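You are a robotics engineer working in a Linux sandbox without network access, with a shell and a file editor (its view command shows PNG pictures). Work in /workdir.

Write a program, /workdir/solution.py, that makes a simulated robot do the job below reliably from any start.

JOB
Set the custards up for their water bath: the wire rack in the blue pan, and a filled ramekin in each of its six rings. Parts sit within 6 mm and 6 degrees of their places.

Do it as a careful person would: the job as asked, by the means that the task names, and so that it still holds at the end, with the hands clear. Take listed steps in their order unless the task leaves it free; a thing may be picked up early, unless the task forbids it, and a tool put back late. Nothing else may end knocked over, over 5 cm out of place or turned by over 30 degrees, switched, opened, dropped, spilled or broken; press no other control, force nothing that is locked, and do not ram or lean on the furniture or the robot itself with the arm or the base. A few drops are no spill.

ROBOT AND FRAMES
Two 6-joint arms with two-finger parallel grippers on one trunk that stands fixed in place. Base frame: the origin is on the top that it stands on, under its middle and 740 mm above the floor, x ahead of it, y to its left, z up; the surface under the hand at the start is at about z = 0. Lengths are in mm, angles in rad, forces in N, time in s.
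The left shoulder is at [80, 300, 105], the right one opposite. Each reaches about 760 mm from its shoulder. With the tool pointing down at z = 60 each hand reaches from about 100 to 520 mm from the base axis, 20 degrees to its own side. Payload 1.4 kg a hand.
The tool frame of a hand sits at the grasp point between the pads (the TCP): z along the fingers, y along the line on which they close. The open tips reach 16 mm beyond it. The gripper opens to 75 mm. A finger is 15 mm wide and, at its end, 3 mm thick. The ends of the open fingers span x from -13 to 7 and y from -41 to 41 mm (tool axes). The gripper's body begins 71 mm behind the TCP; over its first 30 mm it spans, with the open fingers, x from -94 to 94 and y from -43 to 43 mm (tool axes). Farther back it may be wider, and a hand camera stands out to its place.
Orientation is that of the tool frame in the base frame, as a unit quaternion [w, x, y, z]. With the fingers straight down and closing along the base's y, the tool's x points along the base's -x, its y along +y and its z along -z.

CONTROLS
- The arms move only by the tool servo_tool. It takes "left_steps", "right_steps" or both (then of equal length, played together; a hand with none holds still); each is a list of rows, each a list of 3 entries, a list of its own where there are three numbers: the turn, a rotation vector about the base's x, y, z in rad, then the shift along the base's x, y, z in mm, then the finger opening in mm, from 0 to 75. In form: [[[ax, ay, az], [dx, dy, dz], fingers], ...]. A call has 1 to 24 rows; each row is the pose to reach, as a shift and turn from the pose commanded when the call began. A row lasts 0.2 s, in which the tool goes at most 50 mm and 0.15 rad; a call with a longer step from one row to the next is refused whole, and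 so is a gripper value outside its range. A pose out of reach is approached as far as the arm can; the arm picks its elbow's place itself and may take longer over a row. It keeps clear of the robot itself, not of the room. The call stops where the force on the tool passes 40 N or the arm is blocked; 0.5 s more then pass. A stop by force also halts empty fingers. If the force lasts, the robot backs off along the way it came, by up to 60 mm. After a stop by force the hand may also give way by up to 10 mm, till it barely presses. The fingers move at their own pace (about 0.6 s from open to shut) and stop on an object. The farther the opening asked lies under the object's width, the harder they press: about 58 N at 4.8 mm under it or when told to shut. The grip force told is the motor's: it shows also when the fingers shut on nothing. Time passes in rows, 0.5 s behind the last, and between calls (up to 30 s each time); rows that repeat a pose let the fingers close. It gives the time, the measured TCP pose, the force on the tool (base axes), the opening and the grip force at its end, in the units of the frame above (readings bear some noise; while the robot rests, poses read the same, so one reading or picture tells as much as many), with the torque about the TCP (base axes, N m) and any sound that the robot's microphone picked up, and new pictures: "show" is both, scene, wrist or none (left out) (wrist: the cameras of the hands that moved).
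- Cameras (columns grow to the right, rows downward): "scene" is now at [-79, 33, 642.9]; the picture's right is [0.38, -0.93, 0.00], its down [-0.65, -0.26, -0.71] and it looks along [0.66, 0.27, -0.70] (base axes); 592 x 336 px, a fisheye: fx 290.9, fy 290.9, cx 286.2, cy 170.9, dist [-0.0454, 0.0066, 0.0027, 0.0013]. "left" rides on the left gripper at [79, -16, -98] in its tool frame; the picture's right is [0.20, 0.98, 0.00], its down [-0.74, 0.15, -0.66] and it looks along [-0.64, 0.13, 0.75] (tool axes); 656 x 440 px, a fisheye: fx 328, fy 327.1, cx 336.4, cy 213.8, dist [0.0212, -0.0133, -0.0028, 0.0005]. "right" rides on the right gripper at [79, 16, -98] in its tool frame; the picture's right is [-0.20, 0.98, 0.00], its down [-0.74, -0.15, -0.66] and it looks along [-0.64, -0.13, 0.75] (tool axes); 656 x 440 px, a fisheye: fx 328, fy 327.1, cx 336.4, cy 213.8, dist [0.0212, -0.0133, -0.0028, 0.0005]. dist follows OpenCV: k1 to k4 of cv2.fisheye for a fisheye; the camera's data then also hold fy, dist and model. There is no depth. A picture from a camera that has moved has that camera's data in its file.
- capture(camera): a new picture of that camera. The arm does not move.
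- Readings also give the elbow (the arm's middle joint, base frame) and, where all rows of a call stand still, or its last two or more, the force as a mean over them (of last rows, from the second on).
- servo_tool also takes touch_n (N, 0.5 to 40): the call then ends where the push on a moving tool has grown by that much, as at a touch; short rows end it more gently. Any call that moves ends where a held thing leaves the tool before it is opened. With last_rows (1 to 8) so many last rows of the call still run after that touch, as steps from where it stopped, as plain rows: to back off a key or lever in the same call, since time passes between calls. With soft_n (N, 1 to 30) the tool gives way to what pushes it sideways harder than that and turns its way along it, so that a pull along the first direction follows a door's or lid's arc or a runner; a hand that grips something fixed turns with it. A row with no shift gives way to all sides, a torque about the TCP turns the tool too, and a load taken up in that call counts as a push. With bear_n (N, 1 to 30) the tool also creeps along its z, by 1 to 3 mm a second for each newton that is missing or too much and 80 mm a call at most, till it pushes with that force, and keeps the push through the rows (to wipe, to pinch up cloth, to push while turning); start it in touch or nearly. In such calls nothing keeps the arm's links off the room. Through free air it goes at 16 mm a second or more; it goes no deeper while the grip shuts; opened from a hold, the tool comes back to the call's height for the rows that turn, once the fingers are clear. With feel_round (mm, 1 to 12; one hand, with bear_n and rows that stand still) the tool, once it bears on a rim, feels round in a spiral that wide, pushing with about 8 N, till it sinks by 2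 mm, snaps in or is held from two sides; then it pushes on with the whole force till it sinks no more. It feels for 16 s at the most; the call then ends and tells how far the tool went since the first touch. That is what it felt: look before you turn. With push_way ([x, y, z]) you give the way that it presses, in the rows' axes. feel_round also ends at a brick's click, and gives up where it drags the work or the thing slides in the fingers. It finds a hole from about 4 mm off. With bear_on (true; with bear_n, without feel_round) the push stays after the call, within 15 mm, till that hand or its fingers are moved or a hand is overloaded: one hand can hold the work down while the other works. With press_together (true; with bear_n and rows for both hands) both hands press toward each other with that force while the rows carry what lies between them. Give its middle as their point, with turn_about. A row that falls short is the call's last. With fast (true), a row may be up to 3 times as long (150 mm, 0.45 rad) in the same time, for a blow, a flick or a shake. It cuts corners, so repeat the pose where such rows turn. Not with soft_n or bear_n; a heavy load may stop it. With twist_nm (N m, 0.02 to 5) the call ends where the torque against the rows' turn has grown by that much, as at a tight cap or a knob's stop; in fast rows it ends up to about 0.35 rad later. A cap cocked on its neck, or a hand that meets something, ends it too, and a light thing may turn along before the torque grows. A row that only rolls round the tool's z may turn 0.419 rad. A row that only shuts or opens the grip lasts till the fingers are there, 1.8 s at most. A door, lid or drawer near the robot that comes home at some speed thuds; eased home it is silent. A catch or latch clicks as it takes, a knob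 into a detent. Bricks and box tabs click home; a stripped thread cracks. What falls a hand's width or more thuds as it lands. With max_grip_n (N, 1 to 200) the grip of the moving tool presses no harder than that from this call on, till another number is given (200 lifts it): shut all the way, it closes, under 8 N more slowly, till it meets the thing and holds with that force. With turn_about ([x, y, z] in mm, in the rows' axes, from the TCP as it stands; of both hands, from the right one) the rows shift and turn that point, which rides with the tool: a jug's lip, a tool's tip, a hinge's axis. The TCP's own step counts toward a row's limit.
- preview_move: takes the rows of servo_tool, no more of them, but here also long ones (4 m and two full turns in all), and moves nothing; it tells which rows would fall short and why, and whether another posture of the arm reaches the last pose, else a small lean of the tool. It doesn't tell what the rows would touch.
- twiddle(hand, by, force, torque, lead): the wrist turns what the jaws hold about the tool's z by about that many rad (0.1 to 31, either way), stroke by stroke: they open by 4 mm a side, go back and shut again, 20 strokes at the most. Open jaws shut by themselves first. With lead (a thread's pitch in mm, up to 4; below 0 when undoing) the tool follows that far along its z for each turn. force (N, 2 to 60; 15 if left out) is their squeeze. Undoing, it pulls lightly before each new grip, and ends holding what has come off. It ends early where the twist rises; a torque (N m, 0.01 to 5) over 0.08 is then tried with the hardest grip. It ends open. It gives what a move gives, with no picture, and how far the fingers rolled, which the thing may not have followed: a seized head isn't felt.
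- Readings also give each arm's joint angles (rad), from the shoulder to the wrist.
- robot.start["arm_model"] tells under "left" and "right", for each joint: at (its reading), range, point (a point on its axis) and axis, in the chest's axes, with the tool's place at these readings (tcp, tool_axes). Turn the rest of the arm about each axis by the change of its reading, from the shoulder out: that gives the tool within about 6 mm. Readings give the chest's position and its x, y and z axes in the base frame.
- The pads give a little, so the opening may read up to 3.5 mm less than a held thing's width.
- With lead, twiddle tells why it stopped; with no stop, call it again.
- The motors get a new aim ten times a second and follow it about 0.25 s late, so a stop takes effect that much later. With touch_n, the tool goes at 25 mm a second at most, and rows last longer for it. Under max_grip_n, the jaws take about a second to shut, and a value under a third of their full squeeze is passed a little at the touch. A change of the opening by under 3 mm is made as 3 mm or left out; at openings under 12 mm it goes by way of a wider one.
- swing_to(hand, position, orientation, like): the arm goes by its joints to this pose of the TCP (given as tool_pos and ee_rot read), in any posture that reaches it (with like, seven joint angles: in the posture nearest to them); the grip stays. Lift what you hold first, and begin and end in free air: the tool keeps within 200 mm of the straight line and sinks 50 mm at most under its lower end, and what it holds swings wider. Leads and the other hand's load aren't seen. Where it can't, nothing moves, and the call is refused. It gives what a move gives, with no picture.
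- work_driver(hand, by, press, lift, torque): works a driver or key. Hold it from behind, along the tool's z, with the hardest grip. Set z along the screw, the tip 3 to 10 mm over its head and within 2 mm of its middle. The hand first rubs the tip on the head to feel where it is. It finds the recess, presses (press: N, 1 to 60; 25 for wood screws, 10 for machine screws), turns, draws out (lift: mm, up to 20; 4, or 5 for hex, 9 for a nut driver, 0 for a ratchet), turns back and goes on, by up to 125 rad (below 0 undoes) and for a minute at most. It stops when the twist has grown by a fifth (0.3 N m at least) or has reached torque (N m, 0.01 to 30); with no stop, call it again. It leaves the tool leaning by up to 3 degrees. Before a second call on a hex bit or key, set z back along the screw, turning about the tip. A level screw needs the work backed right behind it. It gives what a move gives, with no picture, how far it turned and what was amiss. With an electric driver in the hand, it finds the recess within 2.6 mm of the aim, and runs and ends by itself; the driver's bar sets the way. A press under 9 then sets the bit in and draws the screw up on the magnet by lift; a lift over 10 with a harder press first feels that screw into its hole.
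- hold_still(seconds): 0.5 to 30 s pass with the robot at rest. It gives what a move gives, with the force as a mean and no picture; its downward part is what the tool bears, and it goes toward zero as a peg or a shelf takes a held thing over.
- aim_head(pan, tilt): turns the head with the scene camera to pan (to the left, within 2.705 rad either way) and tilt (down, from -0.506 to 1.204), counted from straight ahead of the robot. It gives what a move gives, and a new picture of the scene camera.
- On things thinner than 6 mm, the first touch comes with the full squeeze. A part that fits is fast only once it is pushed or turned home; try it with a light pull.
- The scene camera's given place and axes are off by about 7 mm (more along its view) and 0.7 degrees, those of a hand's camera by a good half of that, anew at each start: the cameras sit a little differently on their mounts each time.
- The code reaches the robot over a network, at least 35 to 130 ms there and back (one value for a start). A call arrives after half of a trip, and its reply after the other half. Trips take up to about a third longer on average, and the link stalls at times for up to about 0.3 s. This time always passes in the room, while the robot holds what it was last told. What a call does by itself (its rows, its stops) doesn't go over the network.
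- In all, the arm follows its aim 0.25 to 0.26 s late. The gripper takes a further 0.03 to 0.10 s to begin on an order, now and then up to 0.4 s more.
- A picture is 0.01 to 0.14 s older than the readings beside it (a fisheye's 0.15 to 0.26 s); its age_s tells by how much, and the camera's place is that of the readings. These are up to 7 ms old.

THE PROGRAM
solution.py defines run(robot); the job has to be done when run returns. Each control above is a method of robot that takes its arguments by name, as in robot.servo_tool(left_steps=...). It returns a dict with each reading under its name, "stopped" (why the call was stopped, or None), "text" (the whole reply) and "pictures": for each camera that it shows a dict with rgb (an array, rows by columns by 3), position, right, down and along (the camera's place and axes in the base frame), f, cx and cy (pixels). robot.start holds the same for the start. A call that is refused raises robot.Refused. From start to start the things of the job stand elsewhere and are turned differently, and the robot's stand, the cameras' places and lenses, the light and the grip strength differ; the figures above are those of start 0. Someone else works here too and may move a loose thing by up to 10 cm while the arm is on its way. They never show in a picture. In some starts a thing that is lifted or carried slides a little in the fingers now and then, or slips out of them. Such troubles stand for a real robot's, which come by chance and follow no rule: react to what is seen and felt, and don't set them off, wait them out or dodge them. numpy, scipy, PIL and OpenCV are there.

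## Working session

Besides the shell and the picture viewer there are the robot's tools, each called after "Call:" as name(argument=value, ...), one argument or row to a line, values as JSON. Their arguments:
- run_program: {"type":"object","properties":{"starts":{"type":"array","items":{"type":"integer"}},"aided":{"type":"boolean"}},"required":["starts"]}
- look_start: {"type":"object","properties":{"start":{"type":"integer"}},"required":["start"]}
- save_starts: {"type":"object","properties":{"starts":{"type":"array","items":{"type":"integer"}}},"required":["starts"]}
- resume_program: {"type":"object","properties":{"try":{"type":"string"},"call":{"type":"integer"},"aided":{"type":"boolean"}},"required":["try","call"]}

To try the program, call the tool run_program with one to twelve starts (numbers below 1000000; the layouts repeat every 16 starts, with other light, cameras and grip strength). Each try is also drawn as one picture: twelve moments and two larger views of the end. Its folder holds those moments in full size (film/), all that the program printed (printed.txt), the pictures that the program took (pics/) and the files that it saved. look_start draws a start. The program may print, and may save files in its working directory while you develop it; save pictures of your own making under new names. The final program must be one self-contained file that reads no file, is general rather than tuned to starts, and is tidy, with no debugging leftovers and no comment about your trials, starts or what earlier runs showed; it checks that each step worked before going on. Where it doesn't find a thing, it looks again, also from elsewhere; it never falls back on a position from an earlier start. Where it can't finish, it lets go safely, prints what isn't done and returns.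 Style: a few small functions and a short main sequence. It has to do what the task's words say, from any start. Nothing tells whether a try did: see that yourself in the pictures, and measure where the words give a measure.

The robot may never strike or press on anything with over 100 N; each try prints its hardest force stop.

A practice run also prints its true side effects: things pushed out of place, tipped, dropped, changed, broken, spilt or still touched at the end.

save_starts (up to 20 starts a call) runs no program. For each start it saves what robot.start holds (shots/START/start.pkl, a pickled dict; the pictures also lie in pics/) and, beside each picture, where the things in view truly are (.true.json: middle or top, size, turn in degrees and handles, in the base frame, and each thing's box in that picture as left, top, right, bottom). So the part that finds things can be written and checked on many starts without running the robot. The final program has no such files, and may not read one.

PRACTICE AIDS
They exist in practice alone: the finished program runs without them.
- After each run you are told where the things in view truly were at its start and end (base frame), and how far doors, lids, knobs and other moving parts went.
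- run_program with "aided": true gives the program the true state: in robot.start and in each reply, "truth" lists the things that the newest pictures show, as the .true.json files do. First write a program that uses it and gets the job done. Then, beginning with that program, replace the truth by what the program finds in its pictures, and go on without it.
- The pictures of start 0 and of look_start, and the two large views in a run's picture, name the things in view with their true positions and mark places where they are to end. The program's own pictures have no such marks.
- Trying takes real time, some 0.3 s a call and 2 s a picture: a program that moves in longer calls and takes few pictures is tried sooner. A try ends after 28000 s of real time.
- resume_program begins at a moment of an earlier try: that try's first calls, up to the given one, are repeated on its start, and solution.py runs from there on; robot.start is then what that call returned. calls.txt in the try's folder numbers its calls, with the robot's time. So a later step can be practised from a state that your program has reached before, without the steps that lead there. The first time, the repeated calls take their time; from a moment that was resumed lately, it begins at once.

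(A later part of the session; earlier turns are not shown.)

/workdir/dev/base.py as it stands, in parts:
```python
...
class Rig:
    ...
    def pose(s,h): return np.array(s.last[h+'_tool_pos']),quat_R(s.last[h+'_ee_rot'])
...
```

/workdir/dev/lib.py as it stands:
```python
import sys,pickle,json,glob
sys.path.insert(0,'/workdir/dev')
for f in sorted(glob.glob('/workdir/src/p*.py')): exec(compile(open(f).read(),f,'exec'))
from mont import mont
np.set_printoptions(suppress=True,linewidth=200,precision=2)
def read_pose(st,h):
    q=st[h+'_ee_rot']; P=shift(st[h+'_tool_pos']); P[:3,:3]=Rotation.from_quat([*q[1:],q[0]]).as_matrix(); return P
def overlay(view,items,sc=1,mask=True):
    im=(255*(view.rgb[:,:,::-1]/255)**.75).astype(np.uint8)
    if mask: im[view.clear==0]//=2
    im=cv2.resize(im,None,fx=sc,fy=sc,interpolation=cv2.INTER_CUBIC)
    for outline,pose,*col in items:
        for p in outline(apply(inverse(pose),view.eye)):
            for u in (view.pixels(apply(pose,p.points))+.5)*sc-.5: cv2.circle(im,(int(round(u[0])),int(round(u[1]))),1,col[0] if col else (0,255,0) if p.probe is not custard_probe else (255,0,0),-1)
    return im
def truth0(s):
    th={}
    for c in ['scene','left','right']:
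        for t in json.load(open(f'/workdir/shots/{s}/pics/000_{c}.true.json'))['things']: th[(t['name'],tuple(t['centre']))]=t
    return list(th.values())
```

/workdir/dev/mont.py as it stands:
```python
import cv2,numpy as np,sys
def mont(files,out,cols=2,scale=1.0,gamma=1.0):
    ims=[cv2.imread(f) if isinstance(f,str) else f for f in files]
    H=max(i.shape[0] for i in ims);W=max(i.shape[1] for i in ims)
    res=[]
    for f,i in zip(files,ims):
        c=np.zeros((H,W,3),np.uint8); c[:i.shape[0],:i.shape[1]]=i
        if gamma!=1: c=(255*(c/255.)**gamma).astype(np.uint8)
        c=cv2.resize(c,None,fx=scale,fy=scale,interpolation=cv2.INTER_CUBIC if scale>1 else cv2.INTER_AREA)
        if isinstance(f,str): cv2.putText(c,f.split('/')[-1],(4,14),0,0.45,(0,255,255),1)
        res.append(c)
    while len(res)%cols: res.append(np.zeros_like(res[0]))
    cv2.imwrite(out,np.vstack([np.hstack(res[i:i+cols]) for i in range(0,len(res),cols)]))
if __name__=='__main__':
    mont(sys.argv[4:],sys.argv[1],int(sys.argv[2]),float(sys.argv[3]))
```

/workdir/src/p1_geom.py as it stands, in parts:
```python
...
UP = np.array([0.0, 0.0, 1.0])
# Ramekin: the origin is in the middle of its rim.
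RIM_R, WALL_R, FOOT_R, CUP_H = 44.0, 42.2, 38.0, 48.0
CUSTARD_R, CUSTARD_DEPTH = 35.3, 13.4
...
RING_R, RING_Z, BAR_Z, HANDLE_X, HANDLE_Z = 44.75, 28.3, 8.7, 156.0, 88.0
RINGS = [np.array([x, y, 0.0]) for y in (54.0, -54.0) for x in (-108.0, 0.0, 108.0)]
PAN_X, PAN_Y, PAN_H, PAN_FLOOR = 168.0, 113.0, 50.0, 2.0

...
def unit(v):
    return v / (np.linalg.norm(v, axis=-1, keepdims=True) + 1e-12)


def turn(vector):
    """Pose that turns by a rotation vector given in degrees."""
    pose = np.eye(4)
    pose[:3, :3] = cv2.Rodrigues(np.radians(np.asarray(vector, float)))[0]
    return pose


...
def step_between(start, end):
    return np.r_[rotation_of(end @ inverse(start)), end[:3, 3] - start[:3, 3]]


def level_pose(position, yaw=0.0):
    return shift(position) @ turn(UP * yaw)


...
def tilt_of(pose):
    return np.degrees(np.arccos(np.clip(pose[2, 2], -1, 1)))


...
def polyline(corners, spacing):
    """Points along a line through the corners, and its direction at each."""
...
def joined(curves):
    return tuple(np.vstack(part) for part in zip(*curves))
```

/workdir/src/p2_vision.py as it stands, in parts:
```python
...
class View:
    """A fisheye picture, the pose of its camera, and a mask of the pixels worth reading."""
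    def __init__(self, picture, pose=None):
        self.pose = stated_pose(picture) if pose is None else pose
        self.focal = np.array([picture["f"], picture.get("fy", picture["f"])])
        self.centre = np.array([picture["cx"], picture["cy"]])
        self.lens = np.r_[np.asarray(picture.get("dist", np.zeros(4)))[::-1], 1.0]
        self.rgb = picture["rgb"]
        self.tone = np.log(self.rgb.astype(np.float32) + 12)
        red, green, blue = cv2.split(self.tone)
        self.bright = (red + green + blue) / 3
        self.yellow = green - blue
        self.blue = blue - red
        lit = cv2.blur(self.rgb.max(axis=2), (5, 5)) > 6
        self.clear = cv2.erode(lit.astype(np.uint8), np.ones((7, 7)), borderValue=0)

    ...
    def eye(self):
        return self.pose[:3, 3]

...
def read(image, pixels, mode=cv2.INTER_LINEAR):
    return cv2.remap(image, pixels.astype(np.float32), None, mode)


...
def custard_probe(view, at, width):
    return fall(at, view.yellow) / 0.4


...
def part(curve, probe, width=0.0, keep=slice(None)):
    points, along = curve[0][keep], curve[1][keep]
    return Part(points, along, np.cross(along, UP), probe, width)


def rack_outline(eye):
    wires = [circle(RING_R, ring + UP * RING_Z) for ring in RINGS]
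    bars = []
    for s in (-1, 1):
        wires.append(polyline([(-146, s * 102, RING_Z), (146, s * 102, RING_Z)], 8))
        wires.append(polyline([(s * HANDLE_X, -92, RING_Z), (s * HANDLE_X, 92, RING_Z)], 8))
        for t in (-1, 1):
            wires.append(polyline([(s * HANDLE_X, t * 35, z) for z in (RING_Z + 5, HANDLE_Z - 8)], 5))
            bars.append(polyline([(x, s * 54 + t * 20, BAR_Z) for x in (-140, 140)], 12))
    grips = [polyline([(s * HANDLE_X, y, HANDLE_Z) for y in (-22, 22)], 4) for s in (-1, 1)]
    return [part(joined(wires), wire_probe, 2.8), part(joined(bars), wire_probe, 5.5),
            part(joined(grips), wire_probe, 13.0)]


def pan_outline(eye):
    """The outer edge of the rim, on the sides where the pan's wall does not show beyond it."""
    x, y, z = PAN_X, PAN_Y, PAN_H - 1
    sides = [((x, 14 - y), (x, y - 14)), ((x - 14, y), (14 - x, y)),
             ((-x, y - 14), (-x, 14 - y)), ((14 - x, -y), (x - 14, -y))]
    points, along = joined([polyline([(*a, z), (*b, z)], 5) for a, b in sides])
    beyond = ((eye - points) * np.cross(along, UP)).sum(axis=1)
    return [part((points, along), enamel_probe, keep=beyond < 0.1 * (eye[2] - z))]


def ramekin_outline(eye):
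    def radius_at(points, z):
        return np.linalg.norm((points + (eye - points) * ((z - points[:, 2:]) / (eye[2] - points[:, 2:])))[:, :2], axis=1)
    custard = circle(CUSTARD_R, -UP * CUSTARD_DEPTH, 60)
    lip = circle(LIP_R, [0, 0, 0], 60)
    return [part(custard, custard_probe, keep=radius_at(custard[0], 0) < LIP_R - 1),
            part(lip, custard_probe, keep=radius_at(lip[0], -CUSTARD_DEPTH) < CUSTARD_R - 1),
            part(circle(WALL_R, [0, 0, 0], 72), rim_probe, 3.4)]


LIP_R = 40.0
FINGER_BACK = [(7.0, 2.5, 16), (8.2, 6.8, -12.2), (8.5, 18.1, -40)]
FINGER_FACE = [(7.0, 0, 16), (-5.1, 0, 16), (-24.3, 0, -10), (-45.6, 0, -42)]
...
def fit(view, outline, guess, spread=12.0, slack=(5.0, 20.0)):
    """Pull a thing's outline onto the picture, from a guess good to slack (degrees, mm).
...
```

View /workdir/pics/a.png

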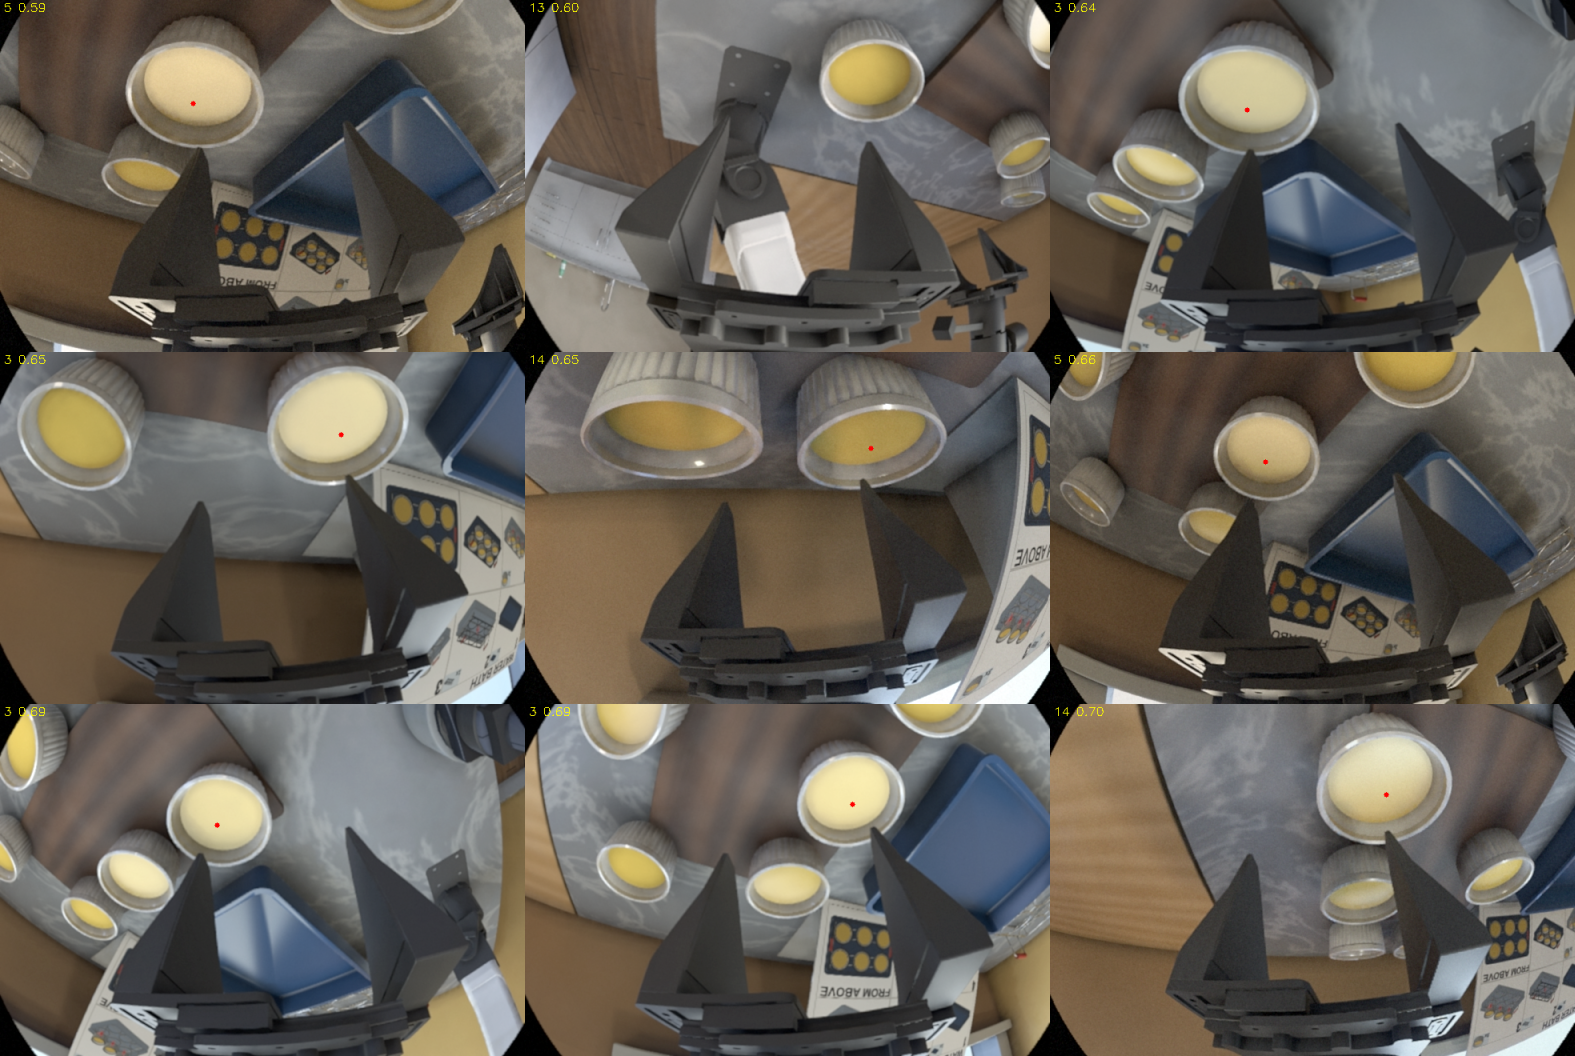

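View /workdir/pics/b.png

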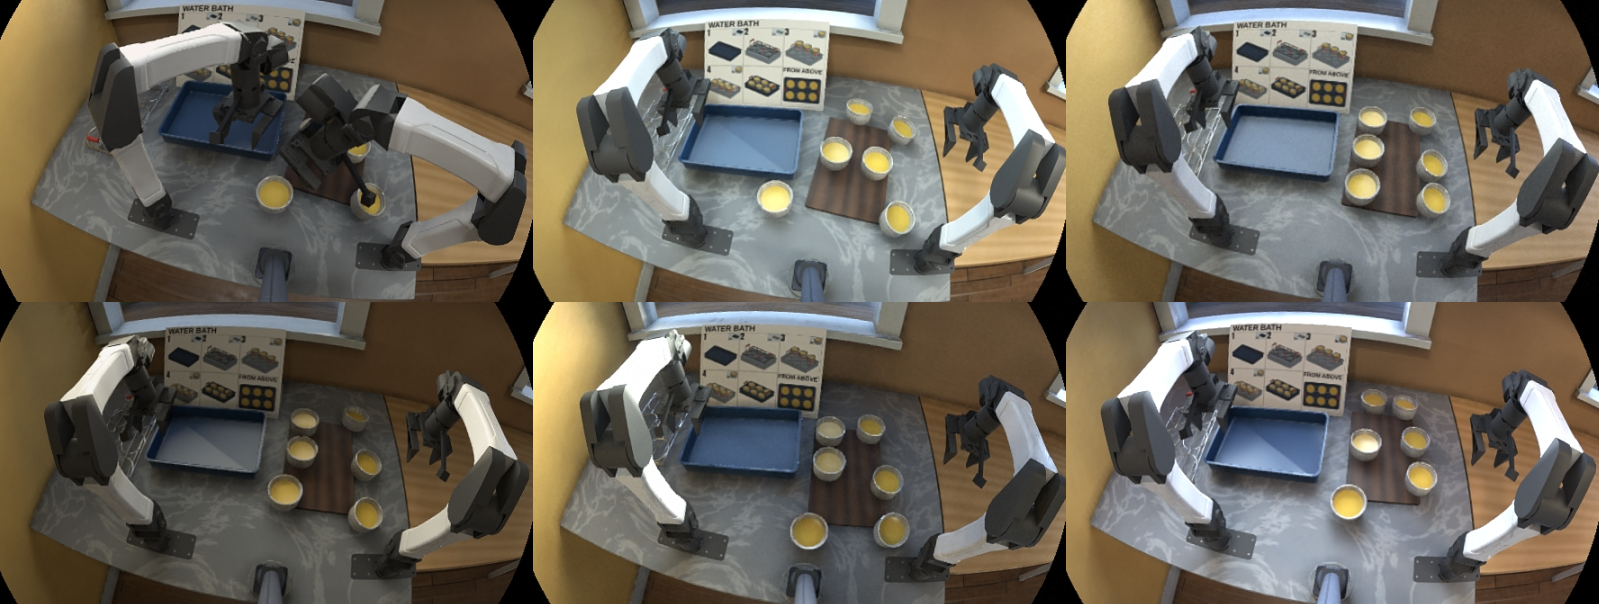

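```bash
cd /workdir; python3 - <<'E'
p='/workdir/src/p1_geom.py'; s=open(p).read()
s=s.replace('''RIM_R, WALL_R, FOOT_R, CUP_H = 44.0, 42.2, 38.0, 48.0''','''RIM_R, WALL_R, LIP_R, FOOT_R, CUP_H, TAPER = 44.0, 42.2, 40.0, 38.0, 49.0, 7.0''')
s=s.replace('PAN_X, PAN_Y, PAN_H, PAN_FLOOR = 168.0, 113.0, 50.0, 2.0','PAN_X, PAN_Y, PAN_H, PAN_FLANGE, PAN_FLOOR = 172.0, 117.0, 50.0, 7.0, 3.0')
open(p,'w').write(s)
p='/workdir/src/p2_vision.py'; s=open(p).read()
s=s.replace('LIP_R = 40.0\n','')
s=s.replace('self.yellow = green - blue','self.creamy = 1.6 * green - blue').replace('view.yellow','view.creamy')
a=s.index('def pan_outline'); b=s.index('def ramekin_outline')
s=s[:a]+'''def pan_outline(eye):
    """The pan's silhouette: its flange, or its foot on the sides where that shows beyond the flange."""
    parts = []
    for x, y, z in ((PAN_X, PAN_Y, PAN_H - 0.5), (PAN_X - 5, PAN_Y - 5, 1)):
        sides = [((x, 16 - y), (x, y - 16)), ((x - 16, y), (16 - x, y)),
                 ((-x, y - 16), (-x, 16 - y)), ((16 - x, -y), (x - 16, -y))]
        points, along = joined([polyline([(*a, z), (*b, z)], 5) for a, b in sides])
        beyond = ((eye - points) * np.cross(along, UP)).sum(axis=1) / (eye[2] - z)
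        parts.append(part((points, along), enamel_probe, keep=beyond < 0.1 if z > 1 else beyond > 0.2))
    return parts


'''+s[b:]
s=s.replace('''    def radius_at(points, z):
        return np.linalg.norm((points + (eye - points) * ((z - points[:, 2:]) / (eye[2] - points[:, 2:])))[:, :2], axis=1)
''','''    def radius_at(points, z):
        return np.linalg.norm(sight_line(points, eye, z)[:, :2], axis=1)
''')
s=s.replace('''def rack_outline(eye):''','''def sight_line(points, eye, z):
    """Where the lines from the points to the eye pass the height z."""
    return points + (eye - points) * (z - points[:, 2:]) / (eye[2] - points[:, 2:])


def rack_outline(eye):''')
s+='''

# ---------------------------------------------------------------- searching pictures

def box_distance(x, y, half_x, half_y):
    return np.maximum(np.abs(x) - half_x, np.abs(y) - half_y)


def wire_distance(x, y):
    rings = [np.abs(np.hypot(x - ring[0], y - ring[1]) - RING_R) for ring in RINGS]
    return np.min(rings + [np.abs(box_distance(x, y, HANDLE_X, 102))], axis=0)


def thin_lines(view):
    plain = np.log(cv2.medianBlur(view.rgb, 15).astype(np.float32) + 12)
    return np.minimum(np.linalg.norm(view.tone - plain, axis=2), 0.3)


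# Seen from above at the height level, a thing's shade is higher where shape(x, y) is below zero
# than in a band around that. size bounds it; yaws are the turns to try.
Thing = namedtuple("Thing", "name outline shade shape band level size yaws")
PAN = Thing("pan", pan_outline, lambda view: np.clip(view.blue, 0, 0.6),
            lambda x, y: box_distance(x, y, PAN_X, PAN_Y), 30, 35, 240, range(-180, 0, 6))
RACK = Thing("rack", rack_outline, thin_lines,
             lambda x, y: wire_distance(x, y) - 4, 8, RING_Z, 200, range(-90, 90, 3))
RAMEKIN = Thing("ramekin", ramekin_outline, lambda view: view.creamy,
                lambda x, y: np.hypot(x, y) - 30, 20, -CUSTARD_DEPTH, 54, [0])


def candidates(view, thing, centre, radius, count):
    """The level poses within radius of the centre that look most like the thing."""
    cell = 3.0
    span, reach = (np.arange(-(r // cell), r // cell + 1) * cell for r in (radius + thing.size, thing.size))
    x, y = np.meshgrid(span, span)
    ground = centre + np.dstack([x, y, np.full_like(x, thing.level)])
    pixels = view.pixels(ground)
    valid = np.float32(read(view.clear, pixels, cv2.INTER_NEAREST) * (unit(view.eye - ground)[..., 2] > 0.25))
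    shade = read(thing.shade(view), pixels) * valid

    def mean_under(mask):
        kernel = np.float32(mask / mask.sum())
        cover = cv2.filter2D(valid, -1, kernel)
        return cv2.filter2D(shade, -1, kernel) / np.maximum(cover, 0.01), np.maximum(cover, 0)

    scores = []
    for yaw in thing.yaws:
        local = np.dstack(np.meshgrid(reach, reach)) @ turn(UP * yaw)[:2, :2]
        distance = thing.shape(local[..., 0], local[..., 1])
        inner, inner_cover = mean_under(distance < 0)
        outer, outer_cover = mean_under((distance >= 0) & (distance < thing.band))
        scores.append((inner - outer) * np.sqrt(np.minimum(inner_cover, outer_cover)))
    score, yaws = np.max(scores, axis=0) * (np.hypot(x, y) < radius), np.argmax(scores, axis=0)
    poses = []
    while len(poses) < count and score.max() > 0:
        peak = np.unravel_index(np.argmax(score), score.shape)
        poses.append(level_pose(centre + [x[peak], y[peak], 0], thing.yaws[yaws[peak]]))
        score[np.hypot(x - x[peak], y - y[peak]) < 50] = 0
    return poses
'''
open(p,'w').write(s)
E
cat > dev/t12.py <<'E'
exec(open('/workdir/dev/lib.py').read())
import time
P=[]
for s in range(16): P.append((s,pickle.load(open(f'shots/{s}/start.pkl','rb'))['pictures']['scene']))
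for s in (2,3,5,9,13,14):
    L=pickle.load(open(f'runs/005_start{s}/log.pkl','rb')); P.append((s,[r['pictures']['scene'] for tag,c,r,st in L if c=='scene'][-1]))
for s,p in P:
    T=truth0(s); v=View(p); t0=time.time()
    pan=[t for t in T if 'pan' in t['name']][0]; g=level_pose([*pan['centre'][:2],0],pan['yaw'])
    c=candidates(v,PAN,np.array([350.,150,0]),400,2); f=fit(v,pan_outline,c[0],6,(1,15)); t1=time.time()
    print(s,'pan',step_between(g,c[0])[2:5],step_between(g,f.pose),round(f.match,2),round(t1-t0,1))
    R=np.array([t['centre'] for t in T if t['name']=='filled ramekin']); out=[]
    for k,c in enumerate(candidates(v,RAMEKIN,np.array([350.,50,54]),450,24)):
        f=fit(v,ramekin_outline,c,4,(4,8)); d=np.linalg.norm(R[:,:2]-f.pose[:2,3],axis=1).min()
        if d<30 or f.match>.4: out.append(f"{'+' if d<30 else 'X'}#{k}:{f.match:.2f}/{f.count:.0f} d{d:.0f} z{f.pose[2,3]:.0f} t{tilt_of(f.pose):.0f}")
    print('    ',len(R),' | '.join(out),round(time.time()-t1,1))
E
OMP_NUM_THREADS=1 python3 dev/t12.py
```

```text
0 pan [ 1. 15.  3.] [ 0.67  0.46  0.62  5.61 -2.13 -4.51] 0.95 1.4
     6 +#0:1.00/123 d10 z54 t1 | +#1:1.00/122 d13 z53 t0 | +#2:1.00/118 d4 z54 t1 | +#3:0.96/118 d9 z54 t0 | +#4:0.99/122 d8 z54 t1 | +#5:1.00/123 d12 z53 t5 | X#6:0.46/56 d236 z54 t1 | X#7:0.42/51 d342 z53 t2 | X#8:0.54/67 d160 z52 t1 | X#9:0.59/72 d228 z52 t4 | X#12:0.54/66 d442 z56 t1 | X#16:0.61/74 d316 z49 t2 0.7
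1 pan [-1. 28.  7.] [ 0.17  0.36 -0.35 17.86  0.01 -6.03] 0.98 1.1
     6 +#0:0.98/122 d12 z52 t1 | +#1:1.00/122 d17 z53 t0 | +#2:1.00/120 d11 z52 t2 | +#3:0.89/107 d20 z53 t6 | +#4:0.97/121 d18 z54 t1 | +#5:0.97/119 d20 z53 t0 | X#6:0.50/62 d330 z53 t3 | X#8:0.50/62 d430 z54 t0 | X#9:0.55/66 d208 z53 t3 | X#13:0.45/54 d242 z53 t1 | X#17:0.49/60 d203 z51 t5 | X#21:0.58/70 d321 z49 t2 | X#22:0.58/71 d128 z65 t3 0.6
2 pan [ 4. 26. -3.] [  1.02  -0.33   1.98  21.66  -7.28 -13.05] 0.97 1.0
     6 +#0:1.00/124 d22 z55 t1 | +#1:0.99/122 d22 z52 t5 | +#2:0.89/108 d27 z52 t6 | +#3:0.95/115 d28 z51 t8 | +#5:0.34/42 d30 z52 t0 | +#6:0.98/121 d20 z54 t1 | X#7:0.63/76 d206 z54 t2 | X#10:0.43/52 d447 z54 t2 | X#12:0.54/65 d211 z52 t4 | X#14:0.42/50 d267 z53 t4 | X#16:0.62/76 d329 z50 t3 | X#17:0.67/38 d289 z51 t0 | X#18:0.41/49 d213 z54 t5 | X#20:0.41/50 d418 z55 t1 0.6
3 pan [-1. 13.  8.] [ -0.19   0.03  -0.11  16.38   8.58 -19.27] 0.98 1.0
     6 +#0:1.00/123 d4 z52 t6 | +#1:1.00/121 d8 z53 t1 | +#2:0.97/119 d3 z51 t5 | +#3:0.98/120 d5 z54 t1 | +#4:0.97/121 d5 z55 t0 | X#5:0.50/61 d397 z53 t2 | +#6:0.99/122 d7 z54 t0 | X#10:0.59/72 d224 z53 t3 | X#19:0.48/58 d155 z52 t5 0.6
4 pan [ 0.  3. 13.] [  0.92   1.05  -0.37  15.91  11.88 -23.27] 0.97 0.9
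     6 +#0:0.99/121 d22 z48 t4 | +#1:0.99/122 d15 z50 t3 | +#2:1.00/116 d15 z45 t5 | +#3:0.98/122 d13 z51 t2 | +#4:0.80/96 d20 z50 t9 | +#5:1.00/122 d15 z52 t2 | X#6:0.40/49 d328 z52 t2 | X#7:0.49/59 d171 z51 t3 | X#9:0.57/70 d179 z53 t2 | X#12:0.42/51 d427 z54 t1 | X#13:0.57/68 d206 z53 t4 0.6
5 pan [-1. 13.  1.] [ -0.05   0.61  -0.11  13.99  -2.08 -20.39] 0.95 0.9
     6 +#0:0.99/121 d6 z51 t6 | +#1:0.98/120 d6 z53 t2 | +#2:0.98/121 d8 z50 t6 | +#3:0.89/109 d5 z54 t0 | +#4:0.83/103 d4 z53 t1 | +#5:0.88/104 d10 z52 t11 | X#6:0.43/53 d246 z52 t2 | X#8:0.62/77 d188 z54 t1 | X#9:0.52/64 d306 z52 t3 | X#10:0.57/69 d187 z52 t5 | X#15:0.41/50 d212 z54 t0 | X#19:0.44/54 d307 z48 t2 0.7
6 pan [ 0. 19. 10.] [ -0.47  -0.38  -0.4   19.44  10.18 -22.26] 0.98 1.0
     6 +#0:1.00/123 d7 z52 t1 | +#1:1.00/123 d6 z52 t1 | +#2:1.00/118 d3 z54 t3 | +#3:0.98/117 d4 z52 t6 | +#4:0.99/123 d6 z53 t1 | +#5:0.97/118 d6 z54 t1 | X#6:0.50/61 d307 z52 t2 | X#7:0.60/74 d165 z51 t2 | X#8:0.58/70 d203 z54 t3 | X#9:0.42/50 d224 z52 t3 | X#14:0.54/66 d409 z54 t3 | X#18:0.62/75 d384 z53 t2 | X#20:0.50/60 d286 z48 t2 0.6
7 pan [ 3. 15. 10.] [  0.37  -0.68   0.67  11.76   8.67 -12.5 ] 1.0 1.0
     6 +#0:1.00/123 d8 z54 t1 | +#1:1.00/122 d4 z56 t1 | +#2:1.00/122 d6 z56 t1 | +#3:0.90/111 d11 z53 t1 | +#4:1.00/124 d10 z54 t1 | +#5:1.00/122 d7 z55 t1 | X#9:0.58/72 d180 z54 t2 | X#12:0.56/68 d169 z53 t4 | X#20:0.42/51 d495 z52 t3 | X#21:0.44/53 d396 z54 t2 | X#23:0.57/69 d297 z49 t3 0.6
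8 pan [-91.  56. -47.] [ -0.85   0.98 -90.71  77.43 -36.93 -16.18] 0.59 1.0
     6 +#0:0.98/119 d15 z51 t8 | +#1:0.98/120 d13 z52 t0 | +#2:0.99/117 d5 z57 t5 | +#3:0.99/120 d11 z56 t1 | X#4:0.47/57 d345 z52 t2 | +#5:0.89/107 d19 z52 t7 | +#6:0.98/121 d15 z56 t1 | X#7:0.42/52 d256 z53 t1 | X#8:0.55/66 d214 z53 t3 | X#18:0.48/59 d192 z51 t3 | X#22:0.61/73 d415 z52 t1 0.7
9 pan [ 2.  3. -1.] [  0.97   0.41   1.05   5.3   -4.43 -11.64] 0.95 1.1
     6 +#0:1.00/132 d7 z50 t2 | +#1:1.00/124 d6 z51 t1 | +#2:1.00/115 d10 z53 t5 | +#3:0.97/119 d6 z52 t0 | X#4:0.59/72 d283 z54 t2 | +#5:0.97/120 d6 z53 t0 | +#6:0.96/118 d6 z47 t0 | X#8:0.57/70 d163 z52 t0 | X#9:0.58/71 d188 z53 t3 | X#10:0.55/65 d383 z50 t4 | X#11:0.52/64 d201 z52 t3 | +#13:0.95/117 d13 z66 t1 | X#16:0.45/55 d235 z54 t1 0.7
10 pan [-1. -5. -1.] [ -0.32   0.8   -0.05   9.18   3.93 -30.64] 0.96 1.0
     6 +#0:1.00/123 d3 z52 t2 | +#1:0.95/116 d4 z51 t7 | +#2:0.98/119 d4 z49 t9 | +#3:1.00/130 d5 z50 t2 | +#4:1.00/120 d6 z51 t3 | +#5:0.85/104 d6 z54 t1 | X#10:0.50/60 d402 z53 t4 | X#11:0.55/67 d156 z52 t0 | X#16:0.53/64 d152 z52 t4 0.7
11 pan [ 4. 24. 11.] [  1.15  -0.61   0.62  12.96  12.61 -20.24] 1.0 1.0
     6 +#0:1.00/123 d4 z53 t0 | +#1:1.00/120 d6 z52 t1 | +#2:0.98/122 d6 z53 t1 | +#3:0.99/122 d6 z54 t0 | +#4:1.00/116 d8 z50 t3 | +#5:0.92/108 d11 z50 t11 | X#6:0.44/54 d332 z54 t1 | X#7:0.44/53 d254 z54 t2 | X#8:0.58/72 d189 z54 t1 | X#9:0.58/70 d180 z54 t3 | X#12:0.41/50 d461 z50 t2 | X#19:0.44/52 d377 z50 t4 0.7
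12 pan [ 0. 27.  7.] [ 0.64  0.47 -0.13 11.23 -2.66 -3.5 ] 0.95 1.0
     6 +#0:1.00/122 d2 z52 t1 | +#1:1.00/123 d9 z51 t7 | +#2:0.99/120 d14 z52 t0 | +#3:0.98/119 d9 z53 t1 | X#4:0.53/65 d406 z54 t1 | +#5:0.98/121 d10 z54 t1 | X#6:0.47/58 d224 z55 t1 | +#7:0.92/113 d11 z55 t2 | X#8:0.44/54 d312 z52 t3 | X#10:0.62/75 d218 z54 t3 | X#13:0.44/54 d172 z52 t4 | X#14:0.63/76 d397 z52 t1 | X#17:0.55/66 d175 z51 t5 | X#19:0.47/57 d235 z54 t1 | X#23:0.63/76 d294 z48 t1 0.7
13 pan [ 6.  6. 13.] [  0.16   1.52   5.2   18.78  14.8  -14.68] 0.8 1.0
     6 +#0:1.00/121 d11 z51 t2 | +#1:1.00/122 d8 z52 t1 | +#2:1.00/122 d9 z55 t1 | +#3:0.94/114 d5 z51 t8 | +#4:0.97/119 d9 z54 t1 | +#5:0.97/119 d9 z53 t1 | X#6:0.63/77 d170 z53 t0 | X#7:0.42/52 d325 z55 t1 | X#8:0.48/59 d214 z53 t1 | X#11:0.57/68 d186 z53 t5 | X#14:0.44/55 d94 z55 t0 | X#15:0.54/66 d144 z56 t2 | X#21:0.57/69 d290 z47 t1 0.6
14 pan [-1.  7. 12.] [ -0.28   0.04  -0.02   6.58  11.75 -18.46] 0.94 1.0
     6 +#0:1.00/122 d5 z53 t1 | +#1:1.00/118 d12 z56 t3 | +#2:1.00/122 d5 z53 t1 | +#3:0.99/120 d14 z52 t2 | +#4:0.90/111 d8 z54 t1 | X#6:0.41/50 d419 z53 t2 | +#8:0.84/100 d6 z50 t9 | X#9:0.46/57 d334 z53 t2 | X#10:0.58/71 d206 z52 t4 | X#14:0.49/60 d195 z61 t2 | X#20:0.51/62 d206 z51 t5 | X#22:0.61/75 d315 z47 t1 0.6
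15 pan [ 2. 12. -5.] [  0.61   0.35   0.89  12.57  -7.58 -11.64] 0.95 1.0
     6 +#0:1.00/122 d15 z54 t1 | +#1:1.00/122 d14 z56 t1 | +#2:1.00/118 d10 z51 t2 | +#3:0.98/121 d14 z52 t1 | +#4:1.00/122 d13 z53 t1 | +#5:0.94/111 d17 z51 t10 | X#6:0.44/54 d210 z55 t1 | X#7:0.49/60 d275 z58 t1 | X#8:0.66/80 d217 z53 t3 | X#9:0.46/57 d379 z56 t3 | X#11:0.43/52 d182 z51 t4 | X#12:0.49/60 d306 z48 t3 | X#13:0.44/53 d246 z52 t0 | X#14:0.55/67 d171 z51 t5 | X#16:0.43/52 d97 z54 t4 | X#17:0.66/79 d282 z49 t3 | X#23:0.61/73 d259 z49 t4 0.6
2 pan [-2. 26. -9.] [ -0.47   0.16  -0.76  15.   -14.63  -6.76] 0.95 1.0
     6 +#0:1.00/123 d24 z54 t0 | +#1:1.00/122 d23 z53 t5 | +#2:0.96/117 d29 z52 t5 | +#3:0.81/97 d27 z51 t8 | +#4:0.43/51 d28 z52 t1 | +#5:0.98/122 d20 z55 t1 | X#6:0.46/56 d425 z52 t1 | X#8:0.59/72 d201 z52 t2 | X#12:0.46/55 d171 z51 t4 | X#16:0.60/72 d325 z50 t3 | X#18:0.40/49 d427 z56 t2 0.7
3 pan [-1. 16.  8.] [ -0.21   0.12  -0.23  17.47   7.38 -18.34] 0.98 1.0
     6 +#0:0.99/121 d6 z52 t6 | +#1:0.99/123 d5 z51 t6 | +#2:0.99/121 d11 z53 t0 | +#3:1.00/122 d6 z55 t1 | +#4:0.97/120 d7 z54 t1 | +#5:0.99/121 d10 z53 t1 | X#7:0.49/60 d441 z51 t1 | X#10:0.54/65 d194 z53 t3 | X#16:0.45/55 d514 z55 t1 | X#18:0.47/57 d189 z52 t5 | X#19:0.43/51 d228 z53 t0 | X#20:0.57/68 d513 z49 t2 0.7
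5 pan [ 5. 28.  4.] [  0.6    0.89   4.13  22.59   3.7  -28.97] 0.77 1.0
     6 +#0:0.99/121 d3 z51 t6 | +#1:1.00/123 d6 z50 t6 | +#2:1.00/122 d4 z52 t2 | +#3:0.88/108 d1 z53 t1 | +#4:0.92/112 d2 z53 t0 | +#6:0.89/105 d8 z49 t10 | X#7:0.51/62 d226 z55 t2 | X#8:0.44/54 d452 z55 t3 | X#11:0.56/68 d152 z53 t1 | X#12:0.60/72 d184 z53 t4 | X#14:0.42/51 d172 z56 t2 | X#19:0.43/53 d477 z57 t3 0.7
9 pan [ 2.  6. -1.] [ 0.47 -0.03  0.97  4.66 -5.89 -8.87] 0.88 1.0
     6 +#0:1.00/124 d7 z52 t0 | +#1:1.00/132 d7 z51 t2 | +#2:1.00/122 d7 z52 t1 | +#3:1.00/118 d10 z52 t5 | X#4:0.48/58 d311 z53 t2 | +#5:0.96/118 d5 z52 t1 | X#6:0.58/70 d164 z52 t1 | +#7:0.96/118 d6 z53 t1 | X#9:0.45/55 d216 z52 t2 | X#11:0.56/68 d210 z52 t4 | X#14:0.47/57 d230 z54 t1 | X#21:0.61/74 d446 z58 t2 0.6
13 pan [72. 27. 94.] [  0.52   0.89  71.71  50.88 116.03 -25.26] 0.52 1.0
     6 +#0:0.91/111 d4 z51 t7 | +#1:0.91/113 d8 z49 t1 | +#5:0.80/96 d12 z54 t2 | +#6:0.98/121 d10 z53 t0 | +#8:0.97/119 d10 z51 t1 | X#11:0.45/55 d215 z53 t2 | X#12:0.55/67 d152 z53 t4 | X#15:0.56/69 d133 z52 t1 | X#19:0.42/51 d188 z50 t1 0.6
14 pan [-1. 10. 12.] [ -0.41   0.3   -0.39   6.51  12.2  -13.35] 0.93 1.0
     6 +#0:1.00/122 d7 z52 t1 | +#1:1.00/119 d12 z57 t3 | +#2:1.00/124 d7 z52 t1 | +#3:0.96/117 d13 z52 t1 | +#4:0.80/96 d9 z49 t9 | +#6:0.96/117 d9 z55 t0 | X#8:0.52/63 d458 z51 t2 | X#9:0.40/49 d184 z56 t2 | X#11:0.59/71 d171 z52 t4 | X#13:0.44/54 d494 z54 t2 | X#14:0.40/49 d502 z53 t3 | X#18:0.41/50 d478 z54 t3 | X#23:0.46/56 d208 z51 t5 0.7
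```

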